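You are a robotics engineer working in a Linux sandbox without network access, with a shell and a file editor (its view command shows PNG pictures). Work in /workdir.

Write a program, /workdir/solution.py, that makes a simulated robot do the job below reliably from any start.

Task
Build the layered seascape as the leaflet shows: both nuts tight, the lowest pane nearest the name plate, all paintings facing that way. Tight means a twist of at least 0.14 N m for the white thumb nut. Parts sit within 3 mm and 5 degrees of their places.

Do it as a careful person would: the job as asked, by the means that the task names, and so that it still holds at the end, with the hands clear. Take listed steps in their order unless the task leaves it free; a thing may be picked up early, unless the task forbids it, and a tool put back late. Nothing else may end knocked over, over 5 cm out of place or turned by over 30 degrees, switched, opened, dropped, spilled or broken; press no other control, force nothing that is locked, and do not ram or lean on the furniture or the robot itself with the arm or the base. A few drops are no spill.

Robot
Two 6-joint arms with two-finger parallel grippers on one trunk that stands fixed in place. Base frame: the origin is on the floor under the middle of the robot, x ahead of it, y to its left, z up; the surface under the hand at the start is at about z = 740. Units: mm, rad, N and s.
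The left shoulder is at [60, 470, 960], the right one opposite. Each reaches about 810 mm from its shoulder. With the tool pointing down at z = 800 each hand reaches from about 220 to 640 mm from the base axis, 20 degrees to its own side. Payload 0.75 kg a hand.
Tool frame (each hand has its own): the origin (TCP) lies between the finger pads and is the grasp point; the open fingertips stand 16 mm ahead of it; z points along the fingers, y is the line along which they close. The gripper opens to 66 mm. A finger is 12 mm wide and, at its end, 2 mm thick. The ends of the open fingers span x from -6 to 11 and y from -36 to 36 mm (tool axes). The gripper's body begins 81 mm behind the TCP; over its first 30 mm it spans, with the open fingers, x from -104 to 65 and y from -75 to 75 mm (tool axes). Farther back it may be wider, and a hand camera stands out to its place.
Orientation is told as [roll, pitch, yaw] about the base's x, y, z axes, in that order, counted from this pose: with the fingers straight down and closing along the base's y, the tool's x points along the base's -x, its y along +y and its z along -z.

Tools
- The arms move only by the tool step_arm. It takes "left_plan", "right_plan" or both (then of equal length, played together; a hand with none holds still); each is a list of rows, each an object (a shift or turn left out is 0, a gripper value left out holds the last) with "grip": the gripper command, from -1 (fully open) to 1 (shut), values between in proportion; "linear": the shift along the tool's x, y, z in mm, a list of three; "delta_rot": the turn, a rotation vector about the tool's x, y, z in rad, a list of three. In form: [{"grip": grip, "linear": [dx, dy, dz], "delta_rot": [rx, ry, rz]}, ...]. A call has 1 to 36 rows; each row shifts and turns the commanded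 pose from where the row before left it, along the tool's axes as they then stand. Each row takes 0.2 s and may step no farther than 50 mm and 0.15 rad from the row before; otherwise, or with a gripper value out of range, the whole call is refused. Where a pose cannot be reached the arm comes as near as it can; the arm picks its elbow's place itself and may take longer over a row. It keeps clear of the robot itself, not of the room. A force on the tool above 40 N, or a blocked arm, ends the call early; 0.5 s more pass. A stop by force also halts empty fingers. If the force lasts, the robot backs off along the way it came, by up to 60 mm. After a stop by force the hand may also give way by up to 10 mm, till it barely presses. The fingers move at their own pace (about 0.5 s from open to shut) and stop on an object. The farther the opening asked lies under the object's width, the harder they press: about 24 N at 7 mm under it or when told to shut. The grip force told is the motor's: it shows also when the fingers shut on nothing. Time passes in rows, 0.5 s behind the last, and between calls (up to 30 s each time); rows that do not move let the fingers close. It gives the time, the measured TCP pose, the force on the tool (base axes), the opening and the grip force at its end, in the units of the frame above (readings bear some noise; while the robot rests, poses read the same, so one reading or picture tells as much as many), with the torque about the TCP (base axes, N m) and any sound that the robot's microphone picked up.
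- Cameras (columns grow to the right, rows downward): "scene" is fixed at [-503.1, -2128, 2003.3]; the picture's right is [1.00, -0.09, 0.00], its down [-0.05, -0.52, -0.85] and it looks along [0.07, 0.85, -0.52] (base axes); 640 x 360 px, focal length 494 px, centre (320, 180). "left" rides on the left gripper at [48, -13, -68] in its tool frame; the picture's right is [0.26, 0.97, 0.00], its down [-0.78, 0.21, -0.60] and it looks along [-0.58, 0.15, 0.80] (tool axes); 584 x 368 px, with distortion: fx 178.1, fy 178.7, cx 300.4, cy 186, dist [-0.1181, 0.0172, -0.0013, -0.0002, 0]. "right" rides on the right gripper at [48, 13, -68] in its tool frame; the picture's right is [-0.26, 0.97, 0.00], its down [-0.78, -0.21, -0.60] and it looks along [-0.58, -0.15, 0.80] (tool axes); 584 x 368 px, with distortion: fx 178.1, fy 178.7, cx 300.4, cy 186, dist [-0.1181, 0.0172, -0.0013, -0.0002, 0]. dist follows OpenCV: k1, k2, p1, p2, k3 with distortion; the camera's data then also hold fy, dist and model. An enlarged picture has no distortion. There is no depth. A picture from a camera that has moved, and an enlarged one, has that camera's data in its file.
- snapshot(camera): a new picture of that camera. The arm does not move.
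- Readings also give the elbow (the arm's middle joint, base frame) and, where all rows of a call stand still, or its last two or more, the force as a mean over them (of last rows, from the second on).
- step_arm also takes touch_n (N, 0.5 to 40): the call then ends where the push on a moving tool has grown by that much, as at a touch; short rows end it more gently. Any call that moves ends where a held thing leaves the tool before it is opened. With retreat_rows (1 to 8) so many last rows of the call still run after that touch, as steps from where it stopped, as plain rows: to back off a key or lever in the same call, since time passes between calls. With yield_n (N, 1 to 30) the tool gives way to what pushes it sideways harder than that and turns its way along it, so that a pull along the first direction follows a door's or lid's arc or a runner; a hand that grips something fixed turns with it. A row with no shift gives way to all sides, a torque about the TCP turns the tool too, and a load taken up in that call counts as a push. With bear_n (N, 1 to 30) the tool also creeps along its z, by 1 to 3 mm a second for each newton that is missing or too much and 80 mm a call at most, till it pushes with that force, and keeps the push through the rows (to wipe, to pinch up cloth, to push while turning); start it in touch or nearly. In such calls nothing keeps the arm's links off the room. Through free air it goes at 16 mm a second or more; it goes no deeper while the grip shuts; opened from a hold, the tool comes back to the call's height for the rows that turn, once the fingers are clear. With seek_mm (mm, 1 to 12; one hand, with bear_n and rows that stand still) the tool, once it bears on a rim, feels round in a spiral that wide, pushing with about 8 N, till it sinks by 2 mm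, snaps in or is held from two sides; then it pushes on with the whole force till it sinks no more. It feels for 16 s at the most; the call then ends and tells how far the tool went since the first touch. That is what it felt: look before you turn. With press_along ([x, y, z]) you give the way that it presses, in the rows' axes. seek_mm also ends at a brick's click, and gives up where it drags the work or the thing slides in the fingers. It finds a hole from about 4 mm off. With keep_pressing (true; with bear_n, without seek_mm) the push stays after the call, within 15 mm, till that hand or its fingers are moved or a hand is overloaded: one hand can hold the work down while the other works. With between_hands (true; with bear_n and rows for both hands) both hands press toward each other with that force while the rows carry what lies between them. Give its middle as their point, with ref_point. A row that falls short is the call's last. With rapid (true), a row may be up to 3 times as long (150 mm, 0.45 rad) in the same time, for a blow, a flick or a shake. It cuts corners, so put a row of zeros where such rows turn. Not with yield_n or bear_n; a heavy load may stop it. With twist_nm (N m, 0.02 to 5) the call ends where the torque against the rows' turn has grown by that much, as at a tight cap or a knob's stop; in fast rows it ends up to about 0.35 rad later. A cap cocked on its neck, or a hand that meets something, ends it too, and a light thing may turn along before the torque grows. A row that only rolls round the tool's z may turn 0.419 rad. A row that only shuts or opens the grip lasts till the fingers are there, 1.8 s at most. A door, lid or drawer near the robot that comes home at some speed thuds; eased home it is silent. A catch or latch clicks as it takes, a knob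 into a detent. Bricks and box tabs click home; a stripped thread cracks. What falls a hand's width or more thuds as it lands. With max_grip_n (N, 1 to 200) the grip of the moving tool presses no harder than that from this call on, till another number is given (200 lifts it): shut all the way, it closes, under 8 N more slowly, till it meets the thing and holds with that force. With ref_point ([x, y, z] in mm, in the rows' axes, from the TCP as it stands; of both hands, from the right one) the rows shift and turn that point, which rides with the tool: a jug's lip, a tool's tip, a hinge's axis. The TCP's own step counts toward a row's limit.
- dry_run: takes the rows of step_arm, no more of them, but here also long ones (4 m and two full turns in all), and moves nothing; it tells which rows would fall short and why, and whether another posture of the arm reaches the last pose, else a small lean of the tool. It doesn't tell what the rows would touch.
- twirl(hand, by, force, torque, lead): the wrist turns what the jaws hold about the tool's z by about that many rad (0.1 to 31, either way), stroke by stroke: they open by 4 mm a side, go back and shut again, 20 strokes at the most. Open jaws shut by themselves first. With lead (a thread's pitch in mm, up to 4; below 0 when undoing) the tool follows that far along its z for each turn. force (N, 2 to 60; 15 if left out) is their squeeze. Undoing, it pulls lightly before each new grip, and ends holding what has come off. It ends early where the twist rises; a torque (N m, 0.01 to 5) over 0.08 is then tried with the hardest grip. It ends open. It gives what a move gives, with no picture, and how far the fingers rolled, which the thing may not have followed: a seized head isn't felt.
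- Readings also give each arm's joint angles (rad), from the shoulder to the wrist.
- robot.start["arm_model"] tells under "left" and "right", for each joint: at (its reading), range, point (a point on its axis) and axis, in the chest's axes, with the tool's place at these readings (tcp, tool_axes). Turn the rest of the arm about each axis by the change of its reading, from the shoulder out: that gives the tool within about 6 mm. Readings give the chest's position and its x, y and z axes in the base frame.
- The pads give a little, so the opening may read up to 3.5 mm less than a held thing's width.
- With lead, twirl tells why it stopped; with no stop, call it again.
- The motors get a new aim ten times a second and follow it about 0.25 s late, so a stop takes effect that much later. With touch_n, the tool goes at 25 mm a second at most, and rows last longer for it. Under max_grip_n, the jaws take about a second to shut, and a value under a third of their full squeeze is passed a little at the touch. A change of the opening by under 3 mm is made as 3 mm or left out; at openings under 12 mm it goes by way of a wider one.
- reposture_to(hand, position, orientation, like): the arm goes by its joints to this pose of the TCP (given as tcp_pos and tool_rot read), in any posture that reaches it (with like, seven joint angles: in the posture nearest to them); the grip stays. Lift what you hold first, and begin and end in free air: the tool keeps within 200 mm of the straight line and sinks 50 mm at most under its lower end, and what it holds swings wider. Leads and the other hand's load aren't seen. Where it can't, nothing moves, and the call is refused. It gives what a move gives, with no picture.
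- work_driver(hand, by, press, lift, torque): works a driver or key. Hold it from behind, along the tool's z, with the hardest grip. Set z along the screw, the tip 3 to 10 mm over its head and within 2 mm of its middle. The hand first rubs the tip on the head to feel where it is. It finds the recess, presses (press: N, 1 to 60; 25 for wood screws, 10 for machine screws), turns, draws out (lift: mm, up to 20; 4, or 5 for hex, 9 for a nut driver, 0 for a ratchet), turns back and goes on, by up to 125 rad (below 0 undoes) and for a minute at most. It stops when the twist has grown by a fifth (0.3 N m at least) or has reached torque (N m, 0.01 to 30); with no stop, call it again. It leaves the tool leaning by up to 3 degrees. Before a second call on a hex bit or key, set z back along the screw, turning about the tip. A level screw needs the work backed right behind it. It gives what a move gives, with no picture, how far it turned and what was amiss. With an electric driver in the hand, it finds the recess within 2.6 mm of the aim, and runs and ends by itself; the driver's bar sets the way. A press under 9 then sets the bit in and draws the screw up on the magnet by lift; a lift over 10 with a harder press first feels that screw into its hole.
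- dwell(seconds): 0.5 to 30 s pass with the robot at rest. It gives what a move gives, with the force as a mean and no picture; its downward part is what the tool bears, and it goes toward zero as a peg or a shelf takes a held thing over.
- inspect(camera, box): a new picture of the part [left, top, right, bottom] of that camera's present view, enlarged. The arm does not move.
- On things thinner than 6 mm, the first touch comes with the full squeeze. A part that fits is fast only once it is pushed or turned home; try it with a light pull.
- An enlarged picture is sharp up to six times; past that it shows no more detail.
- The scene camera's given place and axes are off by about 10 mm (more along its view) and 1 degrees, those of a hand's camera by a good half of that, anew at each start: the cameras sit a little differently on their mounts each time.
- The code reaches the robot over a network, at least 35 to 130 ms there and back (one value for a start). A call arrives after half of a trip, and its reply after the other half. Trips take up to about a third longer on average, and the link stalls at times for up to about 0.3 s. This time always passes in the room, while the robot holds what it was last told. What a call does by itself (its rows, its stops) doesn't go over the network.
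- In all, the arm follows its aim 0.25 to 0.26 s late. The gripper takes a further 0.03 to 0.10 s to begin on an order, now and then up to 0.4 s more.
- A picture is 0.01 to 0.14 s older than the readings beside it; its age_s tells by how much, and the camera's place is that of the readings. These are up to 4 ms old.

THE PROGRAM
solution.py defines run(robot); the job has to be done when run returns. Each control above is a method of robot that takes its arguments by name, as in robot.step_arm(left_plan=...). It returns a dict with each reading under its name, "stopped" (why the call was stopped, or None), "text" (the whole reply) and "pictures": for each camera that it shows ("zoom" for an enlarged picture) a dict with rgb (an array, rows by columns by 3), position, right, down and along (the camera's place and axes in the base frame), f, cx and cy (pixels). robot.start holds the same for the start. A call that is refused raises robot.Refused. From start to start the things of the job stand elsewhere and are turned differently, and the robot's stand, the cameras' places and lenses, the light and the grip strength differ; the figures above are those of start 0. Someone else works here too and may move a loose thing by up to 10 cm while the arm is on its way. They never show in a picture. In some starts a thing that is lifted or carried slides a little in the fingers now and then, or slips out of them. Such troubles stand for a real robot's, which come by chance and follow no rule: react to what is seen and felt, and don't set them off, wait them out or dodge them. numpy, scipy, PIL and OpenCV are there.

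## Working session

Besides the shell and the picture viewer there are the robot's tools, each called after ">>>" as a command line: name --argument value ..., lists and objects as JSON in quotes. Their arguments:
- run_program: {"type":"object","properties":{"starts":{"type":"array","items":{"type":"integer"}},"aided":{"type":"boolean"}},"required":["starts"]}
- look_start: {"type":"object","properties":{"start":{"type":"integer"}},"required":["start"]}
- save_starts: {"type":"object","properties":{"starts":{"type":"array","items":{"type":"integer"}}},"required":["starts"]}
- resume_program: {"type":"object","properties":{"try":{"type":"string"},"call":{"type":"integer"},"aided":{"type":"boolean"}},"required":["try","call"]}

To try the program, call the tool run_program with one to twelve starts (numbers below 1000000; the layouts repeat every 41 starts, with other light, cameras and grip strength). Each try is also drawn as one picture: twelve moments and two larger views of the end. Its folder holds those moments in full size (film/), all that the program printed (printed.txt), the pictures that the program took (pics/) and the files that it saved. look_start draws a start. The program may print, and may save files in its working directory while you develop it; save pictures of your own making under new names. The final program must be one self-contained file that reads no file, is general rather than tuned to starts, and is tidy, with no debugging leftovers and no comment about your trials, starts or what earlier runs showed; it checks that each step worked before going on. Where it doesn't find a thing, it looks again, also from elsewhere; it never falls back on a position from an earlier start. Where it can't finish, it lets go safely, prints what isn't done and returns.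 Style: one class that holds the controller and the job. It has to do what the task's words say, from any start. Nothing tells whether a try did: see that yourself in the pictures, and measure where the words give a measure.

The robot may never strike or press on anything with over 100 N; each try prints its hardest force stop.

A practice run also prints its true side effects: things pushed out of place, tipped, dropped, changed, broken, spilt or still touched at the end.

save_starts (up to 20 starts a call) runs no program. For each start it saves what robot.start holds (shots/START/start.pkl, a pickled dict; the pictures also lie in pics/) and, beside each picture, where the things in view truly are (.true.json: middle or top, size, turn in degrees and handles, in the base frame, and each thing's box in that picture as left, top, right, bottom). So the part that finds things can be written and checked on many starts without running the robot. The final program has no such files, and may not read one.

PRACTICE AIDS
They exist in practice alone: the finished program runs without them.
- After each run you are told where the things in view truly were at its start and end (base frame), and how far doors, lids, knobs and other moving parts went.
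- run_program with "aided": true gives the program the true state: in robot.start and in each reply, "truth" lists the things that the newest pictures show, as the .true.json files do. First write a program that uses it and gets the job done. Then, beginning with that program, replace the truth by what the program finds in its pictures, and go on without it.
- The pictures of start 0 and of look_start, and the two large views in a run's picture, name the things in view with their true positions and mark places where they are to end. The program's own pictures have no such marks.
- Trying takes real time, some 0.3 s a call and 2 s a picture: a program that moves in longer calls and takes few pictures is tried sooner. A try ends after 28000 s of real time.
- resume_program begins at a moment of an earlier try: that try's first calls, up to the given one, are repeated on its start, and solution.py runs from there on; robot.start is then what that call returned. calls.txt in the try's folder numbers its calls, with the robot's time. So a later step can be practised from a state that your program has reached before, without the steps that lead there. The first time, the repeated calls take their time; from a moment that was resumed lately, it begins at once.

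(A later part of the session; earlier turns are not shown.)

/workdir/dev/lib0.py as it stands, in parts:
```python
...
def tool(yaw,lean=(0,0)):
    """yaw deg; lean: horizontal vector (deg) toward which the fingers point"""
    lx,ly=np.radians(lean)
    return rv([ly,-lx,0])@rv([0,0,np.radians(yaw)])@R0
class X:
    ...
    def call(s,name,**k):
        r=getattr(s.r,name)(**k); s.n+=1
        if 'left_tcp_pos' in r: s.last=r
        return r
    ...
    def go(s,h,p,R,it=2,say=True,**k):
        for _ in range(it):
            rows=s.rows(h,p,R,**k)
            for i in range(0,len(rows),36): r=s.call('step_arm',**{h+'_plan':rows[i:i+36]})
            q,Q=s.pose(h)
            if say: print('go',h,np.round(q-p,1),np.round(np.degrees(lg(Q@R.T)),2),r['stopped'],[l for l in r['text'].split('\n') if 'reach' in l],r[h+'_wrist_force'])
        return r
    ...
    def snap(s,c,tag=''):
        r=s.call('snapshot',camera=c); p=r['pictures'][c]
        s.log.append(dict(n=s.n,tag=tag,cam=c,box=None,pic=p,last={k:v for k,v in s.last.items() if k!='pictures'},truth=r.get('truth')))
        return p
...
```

View /workdir/pics/m.png

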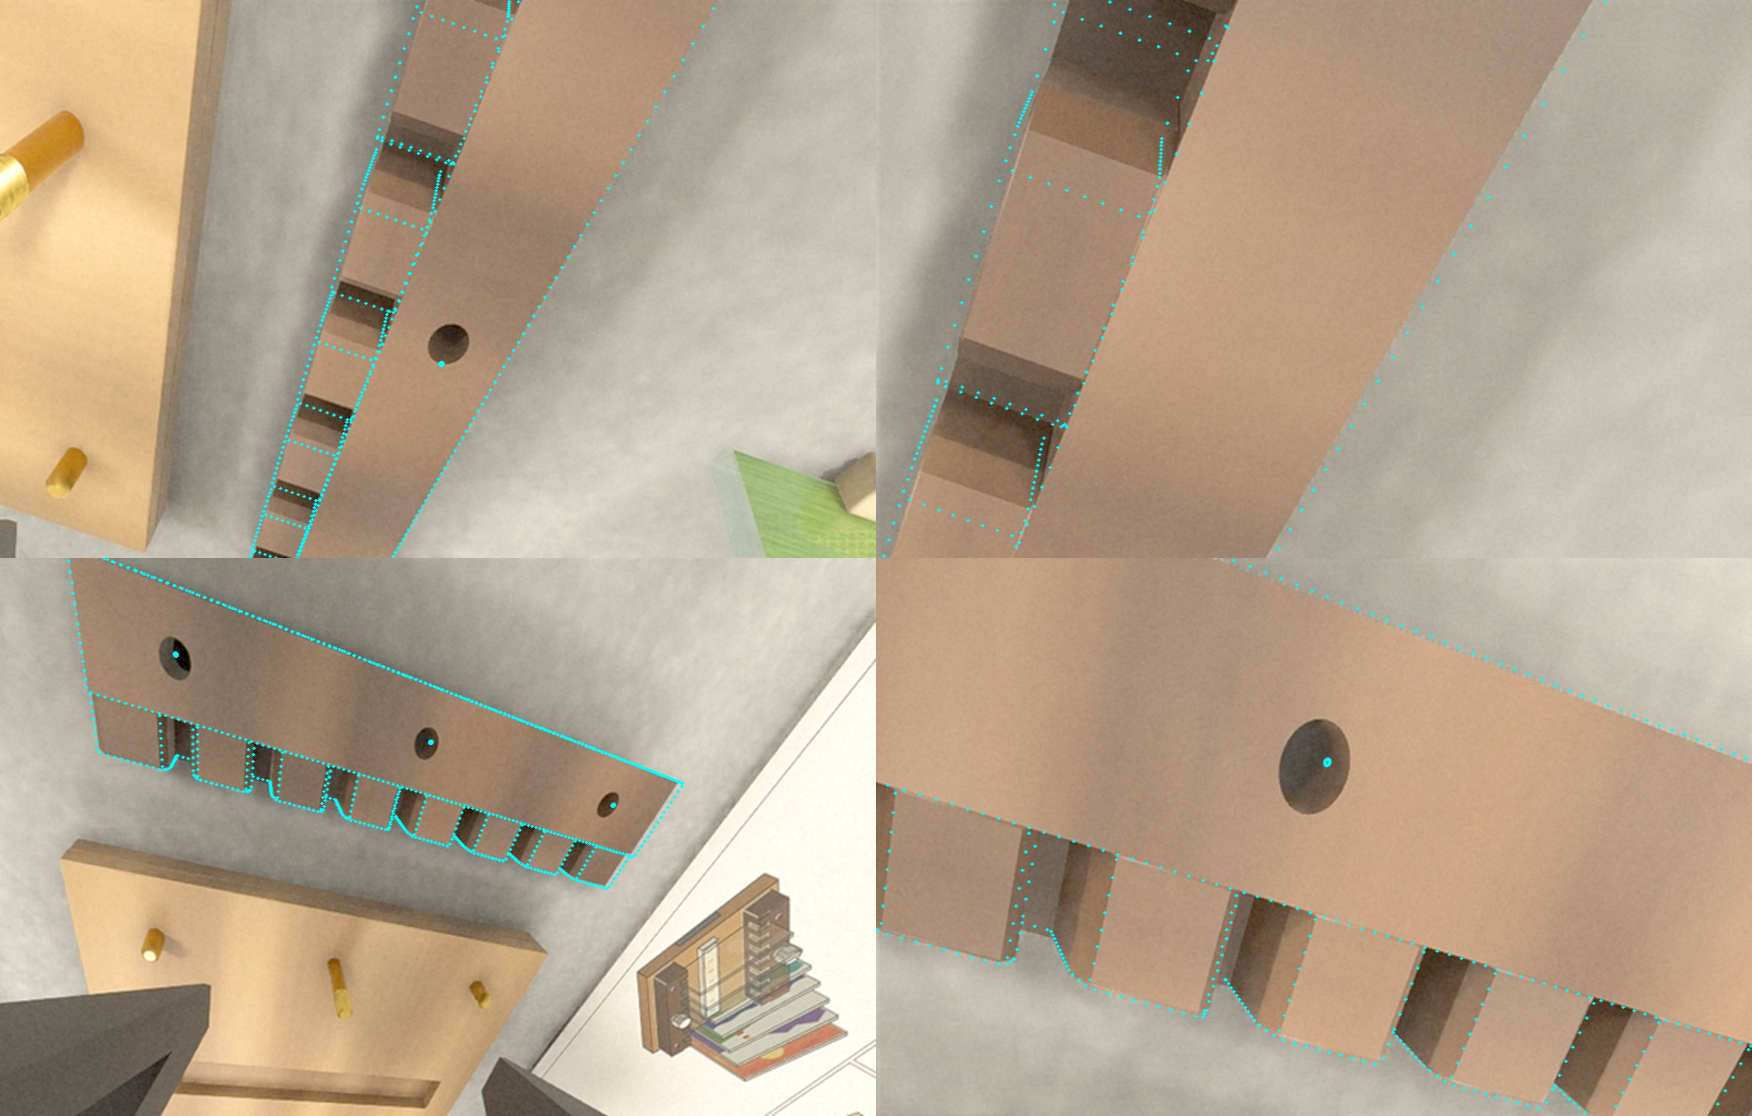

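```bash
cd /workdir; cat > dev/e6.py <<'E'
def run(robot):
    x=X(robot); h='left'; R=tool(0)
    x.go(h,[433,111,850],R,say=False); x.go(h,[431,111,800],R,step=10,say=False)
    r=x.call('step_arm',left_plan=[{'grip':1}]); print(r['left_opening'],r['left_grasp_force'])
    x.snap(h)
    x.go(h,[490,105,800],R,step=5,it=1)
    x.go(h,[520,60,800],tool(0,(10,-10)),step=5,it=1)
    r=x.call('step_arm',left_plan=[{'grip':-1}]); x.go(h,[450,110,900],R,say=False,it=1)
    x.snap(h)
E
cat dev/lib0.py dev/e6.py > solution.py
```

```text
(no output)
```

>>> run_program --starts '[24]' --aided true

```text
start 24: the program ran to its end; ended at 18 s after 11 calls; force stops 0; side effects: none; picture: runs/011_start24/film.png
truly, at the start (base frame, mm): seascape base middle [433.0, 40.0, 778.0], turned 90.0 degrees; light bar middle [434.0, 278.0, 758.0], turned -10.0 degrees; notched rail middle [545.0, 169.0, 763.0], turned 90.0 degrees; notched rail middle [514.0, -133.0, 763.0], turned 85.0 degrees; sand pane middle [405.0, -245.0, 775.0], turned -90.0 degrees; surf pane middle [390.0, 305.0, 781.0], turned -90.0 degrees; wave pane middle [515.0, -245.0, 787.0], turned -90.0 degrees; boat pane middle [475.0, 305.0, 793.0], turned -90.0 degrees; lighthouse pane middle [560.0, 305.0, 799.0], turned -90.0 degrees; hill pane middle [630.0, -265.0, 805.0], turned -90.0 degrees; sunset pane middle [653.0, 325.0, 811.0], turned -90.0 degrees; white thumb nut middle [564.0, -221.0, 759.0], turned 149.0 degrees; white thumb nut middle [421.0, 167.0, 759.0], turned -38.0 degrees; teal t-shirt middle [523.0, -620.0, 770.0], its own corners (two of the hem, then the upper outer ends) [[446.0, -599.0, 742.0], [512.0, -649.0, 745.0], [511.0, -706.0, 741.0], [468.0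, -531.0, 741.0]], the middle of its top edge [622.0, -645.0, 749.0], 18% lying open; seascape board middle [605.0, 30.0, 751.0], turned -90.0 degrees
truly, at the end (base frame, mm): seascape base middle [494.0, 5.0, 778.0], turned 64.0 degrees; light bar middle [434.0, 278.0, 758.0], turned -10.0 degrees; notched rail middle [545.0, 169.0, 763.0], turned 90.0 degrees; notched rail middle [514.0, -133.0, 763.0], turned 84.0 degrees; sand pane middle [405.0, -245.0, 775.0], turned -90.0 degrees; surf pane middle [390.0, 305.0, 781.0], turned -90.0 degrees; wave pane middle [515.0, -245.0, 787.0], turned -90.0 degrees; boat pane middle [475.0, 305.0, 793.0], turned -90.0 degrees; lighthouse pane middle [560.0, 305.0, 799.0], turned -90.0 degrees; hill pane middle [630.0, -265.0, 805.0], turned -90.0 degrees; sunset pane middle [653.0, 325.0, 811.0], turned -90.0 degrees; white thumb nut middle [564.0, -221.0, 759.0], turned 149.0 degrees; white thumb nut middle [421.0, 167.0, 759.0], turned -38.0 degrees; seascape board middle [605.0, 30.0, 751.0], turned -90.0 degrees; seascape leaflet middle [777.0, 30.0, 883.0], turned -90.0 degrees; teal t-shirt middle [523.0, -620.0, 770.0], its own corners (two of the hem, then the upper outer ends) [[446.0, -599.0, 742.0], [512.0, -649.0, 745.0], [511.0, -706.0, 741.0], [468.0, -531.0, 741.0]], the middle of its top edge [622.0, -645.0, 749.0], 18% lying open
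5.2 32.9
go left [-6.9 -2.2 -1.4] [ 0.35  0.8  -0.23] None [] [-20.7, 14.3, 4.5]
go left [ 4.6  9.9 -2. ] [1.2  0.29 0.42] None [] [-15.0, 13.5, 7.5]
```

```bash
cd /workdir && ls && wc -l dev/*.py && cat dev/lib0.py dev/kin0.py
```

```text
dev
mont.py
pics
runs
shots
solution.py
start0
tab.py
   16 dev/e1.py
   31 dev/e2.py
   26 dev/e3.py
   34 dev/e4.py
   17 dev/e5.py
    9 dev/e6.py
   14 dev/kin0.py
   58 dev/lib0.py
   10 dev/t1.py
   24 dev/t2.py
   18 dev/t3.py
   40 dev/t4.py
   25 dev/t5.py
    9 dev/t6.py
   49 dev/t7.py
   19 dev/t8.py
  125 dev/v0.py
  524 total
import numpy as np, pickle, time
from scipy.spatial.transform import Rotation as Rot
R0=np.diag([-1.,1,-1])
def rv(v): return Rot.from_rotvec(np.asarray(v,float)).as_matrix()
def lg(R): return Rot.from_matrix(R).as_rotvec()
def rpy(a): return Rot.from_euler('xyz',a).as_matrix()@R0
def torpy(R): return Rot.from_matrix(R@R0).as_euler('xyz')
def tool(yaw,lean=(0,0)):
    """yaw deg; lean: horizontal vector (deg) toward which the fingers point"""
    lx,ly=np.radians(lean)
    return rv([ly,-lx,0])@rv([0,0,np.radians(yaw)])@R0
class X:
    def __init__(s,robot):
        s.r=robot; s.last=robot.start; s.log=[]; s.n=0
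    def pose(s,h): return np.array(s.last[h+'_tcp_pos']),rpy(s.last[h+'_tool_rot'])
    def call(s,name,**k):
        r=getattr(s.r,name)(**k); s.n+=1
        if 'left_tcp_pos' in r: s.last=r
        return r
    def rows(s,h,p,R,step=30,rot=0.12,grip=None):
        p0,Ra=s.pose(h); w=lg(Ra.T@R); d=np.asarray(p,float)-p0
        n=max(1,int(np.ceil(max(np.linalg.norm(d)/step,np.linalg.norm(w)/rot))))
        out=[]
        for i in range(n):
            Ri=Ra@rv(w*i/n)
            row={'linear':(Ri.T@d/n).tolist(),'delta_rot':(w/n).tolist()}
            if grip is not None: row['grip']=grip
            out.append(row)
        return out
    def go(s,h,p,R,it=2,say=True,**k):
        for _ in range(it):
            rows=s.rows(h,p,R,**k)
            for i in range(0,len(rows),36): r=s.call('step_arm',**{h+'_plan':rows[i:i+36]})
            q,Q=s.pose(h)
            if say: print('go',h,np.round(q-p,1),np.round(np.degrees(lg(Q@R.T)),2),r['stopped'],[l for l in r['text'].split('\n') if 'reach' in l],r[h+'_wrist_force'])
        return r
    def zoom(s,c,box,tag=''):
        r=s.call('inspect',camera=c,box=[int(b) for b in box]); p=r['pictures']['zoom']
        s.log.append(dict(n=s.n,tag=tag,cam=c,box=box,pic=p,last={k:v for k,v in s.last.items() if k!='pictures'},truth=r.get('truth')))
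        return p
    def snap(s,c,tag=''):
        r=s.call('snapshot',camera=c); p=r['pictures'][c]
        s.log.append(dict(n=s.n,tag=tag,cam=c,box=None,pic=p,last={k:v for k,v in s.last.items() if k!='pictures'},truth=r.get('truth')))
        return p
    def px(s,h,P):
        p,R=s.pose(h); sg=1 if h=='right' else -1
        c0=s.r.start['pictures'][h]; 
        if not hasattr(s,'mount'): s.mount={}
        if h not in s.mount:
            pa,Ra=np.array(s.r.start[h+'_tcp_pos']),rpy(s.r.start[h+'_tool_rot'])
            s.mount[h]=(Ra.T@(c0['position']-pa),Ra.T@np.array([c0['right'],c0['down'],c0['along']]).T)
        t,M=s.mount[h]
        v=(R@M).T@(np.asarray(P,float)-p-R@t); x=v[:2]/v[2]; r2=x@x
        x=x*(1+c0['dist'][0]*r2+c0['dist'][1]*r2*r2)
        return np.array([c0['cx'],c0['cy']])+c0['f']*x
    def zat(s,h,P,w,tag=''):
        u=np.clip(s.px(h,P),[w/2,w*.315],[584-w/2,368-w*.315]); return s.zoom(h,[u[0]-w/2,u[1]-w*0.315,u[0]+w/2,u[1]+w*0.315],tag)
    def save(s): pickle.dump(s.log,open('log.pkl','wb'))
def Tm(R=np.eye(3),p=(0,0,0)):
    M=np.eye(4); M[:3,:3]=R; M[:3,3]=p; return M
def fk(sg,q):
    """sg=+1 left; q six joints"""
    R=rv([0,0,-sg*q[0]]); p=np.array([60,470*sg,960.])
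    R=R@rv([0,q[1],0]); p=p+R@[59.55,0,300]
    R=R@rv([0,q[2],0]); p=p+R@[0,0,300]
    R=R@rv([0,0,-sg*q[3]])@rv([0,q[4],0])@rv([0,0,-sg*q[5]])
    return Tm(R,p+R@[0,0,200])
def ik(sg,M):
    R=M[:3,:3]; w=M[:3,3]-200*R[:,2]-[60,470*sg,960.]; az=np.arctan2(w[1],w[0]); d=np.linalg.norm(w); a=np.hypot(59.55,300); o=np.arctan2(59.55,300)
    e=np.arccos(np.clip((d*d-a*a-9e4)/(600*a),-1,1)); q1=np.arctan2(np.hypot(w[0],w[1]),w[2])-np.arctan2(300*np.sin(e),a+300*np.cos(e))-o; q2=e+o
    W=(rv([0,0,az])@rv([0,q1+q2,0])).T@R
    return np.array([-sg*az,q1,q2,-sg*np.arctan2(W[1,2],W[0,2]),np.arccos(W[2,2]),-sg*np.arctan2(W[2,1],-W[2,0])])
```

```bash
cd /workdir && cat dev/v0.py && cat tab.py && cat dev/t4.py
```

```text
import numpy as np, cv2, pickle
from scipy.spatial import ConvexHull
from scipy.spatial.transform import Rotation as Rot
R0=np.diag([-1.,1,-1])
def rv(v): return cv2.Rodrigues(np.asarray(v,float))[0]
def lg(R): return Rot.from_matrix(R).as_rotvec()
def rpy(a): return Rot.from_euler('xyz',a).as_matrix()@R0
def T(R=np.eye(3),p=(0,0,0)):
    M=np.eye(4); M[:3,:3]=R; M[:3,3]=p; return M
inv=np.linalg.inv
def ap(M,P): return np.asarray(P,float)@M[:3,:3].T+M[:3,3]
def flat(x,y,yaw,z=750): return T(rv([0,0,yaw]),(x,y,z))
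def box(x0,x1,y0,y1,z0,z1): return np.array([[x,y,z] for x in(x0,x1) for y in(y0,y1) for z in(z0,z1)],float)
def rod(x,y,rings,n=16):
    a=np.arange(n)*2*np.pi/n
    return np.array([[x+r*np.cos(t),y+r*np.sin(t),z] for r,z in rings for t in a])
def ring(x,y,z,r,n=16): return rod(x,y,[(r,z)],n)
class Shape:
    def __init__(s,solids,marks=(),step=3.0):
        s.planes=[];E=[]
        for k,V in enumerate(solids):
            h=ConvexHull(V); eq=h.equations
            s.planes.append(eq[np.unique(np.round(eq,4)+0.,axis=0,return_index=True)[1]])
            for i,(tri,nb) in enumerate(zip(h.simplices,h.neighbors)):
                for m,j in enumerate(nb):
                    if j>i and eq[i,:3]@eq[j,:3]<.9999:
                        a,b=V[np.delete(tri,m)]; E+=s.samples(a,b,eq[i,:3],eq[j,:3],step,k)
        E=np.array(E)
        u=E[:,6:9]; v=np.cross(E[:,3:6],u); a=(np.arange(24)+.37)*np.pi/12
        probe=E[:,None,:3]+.15*(np.cos(a)[:,None]*u[:,None]+np.sin(a)[:,None]*v[:,None])
        own=np.zeros(probe.shape[:2],bool); full=own.copy()
        for k,pl in enumerate(s.planes):
            ins=(probe@pl[:,:3].T+pl[:,3]<1e-6).all(2); full|=ins; own|=ins&(E[:,12]==k)[:,None]
        f=full.sum(1); joined=f>own.sum(1)
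        keep=~joined|((f!=12)&(f<23))
        E[joined,12]=-1
        E=list(E[keep])
        for poly,n in marks:
            for a,b in zip(poly,np.roll(poly,-1,0)): E+=s.samples(a,b,n,n,step,-2)
        E=np.array(E); s.p,s.t,s.n1,s.n2,s.kind=E[:,:3],E[:,3:6],E[:,6:9],E[:,9:12],E[:,12]
        s.soft=((s.n1*s.n2).sum(1)>.9)&(s.kind>=0)
    @staticmethod
    def samples(a,b,n1,n2,step,k):
        L=np.linalg.norm(b-a); n=max(1,int(round(L/step)))
        return [np.r_[a+(b-a)*(i+.5)/n,(b-a)/L,n1,n2,k] for i in range(n)]
    def hides(s,eye,P,gap=.4):
        d=P-eye; L=np.linalg.norm(d,axis=1); d=d/L[:,None]; out=np.zeros(len(P),bool)
        for pl in s.planes:
            num=-(pl[:,:3]@eye+pl[:,3]+.05); den=d@pl[:,:3].T
            t=num/np.where(np.abs(den)<1e-9,1e-9,den)
            t0=np.where(den<0,t,0).max(1); t1=np.minimum(np.where(den>=0,t,1e9).min(1),L-gap)
            out|=t0<t1
        return out
    def visible(s,eye):
        d=eye-s.p; a=(d*s.n1).sum(1)>0; b=(d*s.n2).sum(1)>0
        ok=np.where(s.soft,a!=b,a|b|(s.kind==-1)); i=np.flatnonzero(ok)
        return i[~s.hides(eye,s.p[i])]
class View:
    def __init__(s,pic):
        s.rgb=pic['rgb']; s.img=np.log(s.rgb.astype(np.float32)+25); s.h,s.w=s.rgb.shape[:2]
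        s.f=np.array([pic['f'],pic.get('fy',pic['f'])]); s.c=np.array([pic['cx'],pic['cy']])-.5
        s.k=np.array(pic.get('dist',[0]*5),float)
        s.T=T(Rot.from_matrix(np.array([pic['right'],pic['down'],pic['along']]).T).as_matrix(),pic['position'])
    def px(s,C):
        x=C[...,:2]/np.maximum(C[...,2:],1e-3); r=np.minimum((x*x).sum(-1,keepdims=True),25); k1,k2,p1,p2,k3=s.k
        a,b=x[...,:1],x[...,1:]
        x=x*(1+r*(k1+r*(k2+r*k3)))+np.concatenate([2*p1*a*b+p2*(r+2*a*a),p1*(r+2*b*b)+2*p2*a*b],-1)
        return x*s.f+s.c
    def at(s,img,u): return cv2.remap(img,u[...,0].astype(np.float32),u[...,1].astype(np.float32),cv2.INTER_LINEAR,borderMode=cv2.BORDER_REPLICATE)
    def search(s,u,n,R):
        o=np.arange(-R-1,R+1.01,.5); t=n[:,::-1]*[1,-1]
        pr=sum(s.at(s.img,u[:,None]+o[:,None]*n[:,None]+k*t[:,None]) for k in(-1.,0,1.))/3
        g=np.linalg.norm(pr[:,3:]-pr[:,:-3],axis=2)/1.5; o=o[3:]-.75
        m=g[:,1:-1]; pk=(m>g[:,:-2])&(m>=g[:,2:])&(m>.04)
        off=o[1:-1]+.25*(g[:,:-2]-g[:,2:])/np.minimum(g[:,:-2]-2*m+g[:,2:],-1e-6)
        return off,np.where(pk,m,0)
def dark(view):
    c=cv2.GaussianBlur(view.rgb,(0,0),1.5).astype(np.float32); m=((c.max(2)<105)&(c[...,0]<1.22*c[...,2]+4)).astype(np.uint8)
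    m=cv2.morphologyEx(m,cv2.MORPH_OPEN,np.ones((7,7),np.uint8)); return cv2.dilate(m,np.ones((9,9),np.uint8))
def matches(view,shape,M,R,mask=None):
    i=shape.visible(inv(M)[:3,3]); C=ap(M,shape.p[i]); u=view.px(C); d=view.px(C+.5*shape.t[i]@M[:3,:3].T)-u
    ok=(C[:,2]>15)&(u>3).all(1)&(u<[view.w-4,view.h-4]).all(1)
    if mask is not None: ok&=view.at(mask,u[:,None])[:,0]==0
    i,u,d=i[ok],u[ok],d[ok]; n=d[:,::-1]*[1,-1]/np.linalg.norm(d,axis=1)[:,None]
    if len(i)==0: return None
    off,g=view.search(u,n,R)
    w=np.minimum(g,.25)**.7*np.exp(-.5*(off/(.6*R))**2); j=w.argmax(1); r=np.arange(len(i))
    return i,u,n,off[r,j],g[r,j]
def fit(view,shape,M,Rs=(24,16,12,8,6,4,3,2,2),sig=(.1,.1,.1,30,30,30),mask=None):
    M0=M; x=np.zeros(6); mv=lambda x:M0@T(rv(x[:3]),x[3:]); W=np.diag(1/np.square(sig))
    for R in Rs:
        m=matches(view,shape,mv(x),R,mask)
        if m is None: return M0,0,None
        i,u,n,off,g=m; P=shape.p[i]; q=u+off[:,None]*n
        for _ in range(3):
            f=lambda x:((view.px(ap(mv(x),P))-q)*n).sum(1); r=f(x)
            J=np.stack([(f(x+e)-r)/e.sum() for e in np.diag([1e-4]*3+[1e-2]*3)],1)
            s=.25*R; w=(g>0)/(1+(r/s)**2)**2/(s*s*8)
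            H=J.T@(J*w[:,None])+W; x=x-np.linalg.solve(H,J.T@(w*r)+W@x)
    return mv(x),np.mean((g>0)&(np.abs(r)<1)),(i,q,n,r,g,H)
def draw(view,items,scale=2):
    im=cv2.resize(view.rgb,None,fx=scale,fy=scale,interpolation=cv2.INTER_CUBIC)
    for shape,M in items:
        i=shape.visible(inv(M)[:3,3]); C=ap(M,shape.p[i]); u=(view.px(C[C[:,2]>5])+.5)*scale-.5
        for a in u:
            if abs(a).max()<5000: cv2.circle(im,tuple(int(round(v*4)) for v in a),4,(0,255,255),-1,cv2.LINE_AA,2)
    return im
def sheet(ims,name,cols=3):
    h=max(i.shape[0] for i in ims);w=max(i.shape[1] for i in ims)
    ims=[np.pad(i,((0,h-i.shape[0]),(0,w-i.shape[1]),(0,0))) for i in ims]; ims+=[ims[0]*0]*(-len(ims)%cols)
    cv2.imwrite(name,np.vstack([np.hstack(ims[i:i+cols]) for i in range(0,len(ims),cols)])[...,::-1])
def base_shape(H=16,cl=76,cw=12,cd=8,px=60,py=70,pr=3,ph=14,sr=3,top=56,sx=0,cx=0,step=3.0):
    S=[box(-92,92,-92,92,0,H-cd),box(-92,92,cw,92,H-cd,H),box(-92,92,-92,-cw,H-cd,H),box(cl+cx,92,-cw,cw,H-cd,H),box(-92,-cl+cx,-cw,cw,H-cd,H)]
    for y in(-py,py):
        S.append(rod(sx,y,[(sr,H),(sr,top-1.2),(sr-1,top)]))
        for x in(-px,px): S.append(rod(x+sx,y,[(pr,H),(pr,H+ph-1.2),(pr-1,H+ph)]))
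    return Shape(S,step=step)
def prism_x(xs,y0,y1): return np.array([[x,y,z] for x,z in xs for y in(y0,y1)],float)
def rail_shape(yb=-3,hy=7,hr=3.5,zt=24,pitch=22,sw=3,ch=2.5,cz=5,zf=4,step=2.5):
    S=[box(-86,86,yb,17,0,26)]
    for k in range(-4,4):
        a=max(k*pitch+sw,-86) if k>-4 else -86; b=(k+1)*pitch-sw if k<3 else 86; ca=ch if k>-4 else 0; cb=ch if k<3 else 0
        S.append(prism_x([(a,0),(b,0),(b,zt-cz),(b-cb,zt),(a+ca,zt),(a,zt-cz)],-17,yb))
    if zf>0: S.append(box(-86,86,-17,yb,0,zf))
    return Shape(S,[(ring(x,hy,26,hr),np.array([0,0,1.])) for x in(-66,0,66)],step=step)
import json,pickle,glob,sys
for s in range(41):
    try: d=pickle.load(open(f'shots/{s}/start.pkl','rb'))
    except: continue
    T={}
    for c in ('scene','left','right'):
        for t in json.load(open(f'shots/{s}/pics/000_{c}.true.json'))['things']:
            T[(t['name'],tuple(t['centre']))]=t
    out=[]
    for k in sorted(T):
        t=T[k]
        n=t['name']
        if n in('seascape base','light bar','notched rail','white thumb nut','sand pane','sunset pane','hill pane','surf pane'):
            out.append(f"{n.split()[-1] if 'pane' not in n else n[:4]}({t['centre'][0]:.0f},{t['centre'][1]:.0f},{t['centre'][2]:.0f}|{t['yaw']:.0f})")
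    print(s,' '.join(out))
from v0 import *
from scipy.optimize import least_squares
np.set_printoptions(suppress=True,linewidth=160,precision=2)
out=pickle.load(open('cams008.pkl','rb'))
def fk(am,q):
    M=np.eye(4); ax=[];pt=[]
    for j in range(7):
        a=np.array(am['axis'][j]);p=np.array(am['point'][j])+[0,0,960]
        ax.append(M[:3,:3]@a);pt.append(ap(M,p))
        if j!=2:
            R=rv(a/np.linalg.norm(a)*(q[j]-am['at'][j])); M=M@T(R,p-R@p)
    return M@T(np.array(am['tool_axes']).T,np.array(am['tcp'])+[0,0,960]),np.array(ax),np.array(pt)
for st in out:
    am=pickle.load(open(f'../shots/{st}/start.pkl','rb'))['arm_model']
    for h in('left','right'):
        D=[d for d in out[st] if d['h']==h and d['score']>.68]
        for d in D: d['fk']=fk(am[h],d['q'])
        print(st,h,len(D),'fk vs read',np.abs([d['fk'][0][:3,3]-d['tcp'][:3,3] for d in D]).max(0))
        def pred(x,d):
            F,ax,pt=d['fk']; dq=np.insert(x[:6],2,0)
            tz=d['tcp'][:3,2]
            ms=[(.8,(pt[1]+pt[3])/2,1),(.6,(pt[3]+pt[5])/2,3),(.9,pt[5]+90*tz,5)]
            tau=np.array([sum(ax[j]@np.cross(c-pt[j],[0,0,-9.8*m])/1000 for m,c,k in ms if k>=j) for j in range(7)])
            dq=dq+np.array([0,x[12],0,x[13],x[14],x[15],0])*tau+np.array([0,0,0,0,x[19],x[20],0])*np.tanh(tau/.05)
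            M=T(rv([x[16],x[17],0]),[0,0,x[18]*100]); M=T(p=pt[1])@M@T(p=-pt[1])
            for j in range(7):
                R=rv(ax[j]*dq[j]); M=M@T(R,pt[j]-R@pt[j])
            return M@d['read']@T(rv(x[6:9]),x[9:12]*100)
        def res(x,pri):
            r=[]
            for d in D:
                E=inv(d['M'])@inv(pred(x,d))@d['B']; e=np.r_[lg(E[:3,:3]),E[:3,3]]
                C=inv(d['H'])+np.diag([.002**2]*3+[.4**2]*3); r.append(np.linalg.cholesky(inv(C)).T@e)
            return np.r_[np.concatenate(r),x/pri]
        for name,pri in (('off+mount',[.03]*6+[.015]*3+[.06]*3+[1e-6]*9),('+sag',[.03]*6+[.015]*3+[.06]*3+[.004,.006,.03,.03]+[1e-6]*5),('+root',[.03]*6+[.015]*3+[.06]*3+[.004,.006,.03,.03]+[.01,.01,.02,1e-6,1e-6]),('+play',[.03]*6+[.015]*3+[.06]*3+[.004,.006,.03,.03]+[1e-6]*3+[.01,.01])):
            s=least_squares(res,np.zeros(21),args=(np.array(pri),),loss='soft_l1'); x=s.x
            e=[]
            for d in D:
                E=inv(d['M'])@inv(pred(x,d))@d['B']; e.append(np.r_[np.degrees(lg(E[:3,:3])),E[:3,3]])
            print('  ',name,round(s.cost),'rms',np.std(e,0),'\n      dq',np.degrees(x[:6]),'mount',np.degrees(x[6:9]),x[9:12]*100,'sag',np.degrees(x[12:16]),np.degrees(x[16:]))
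```

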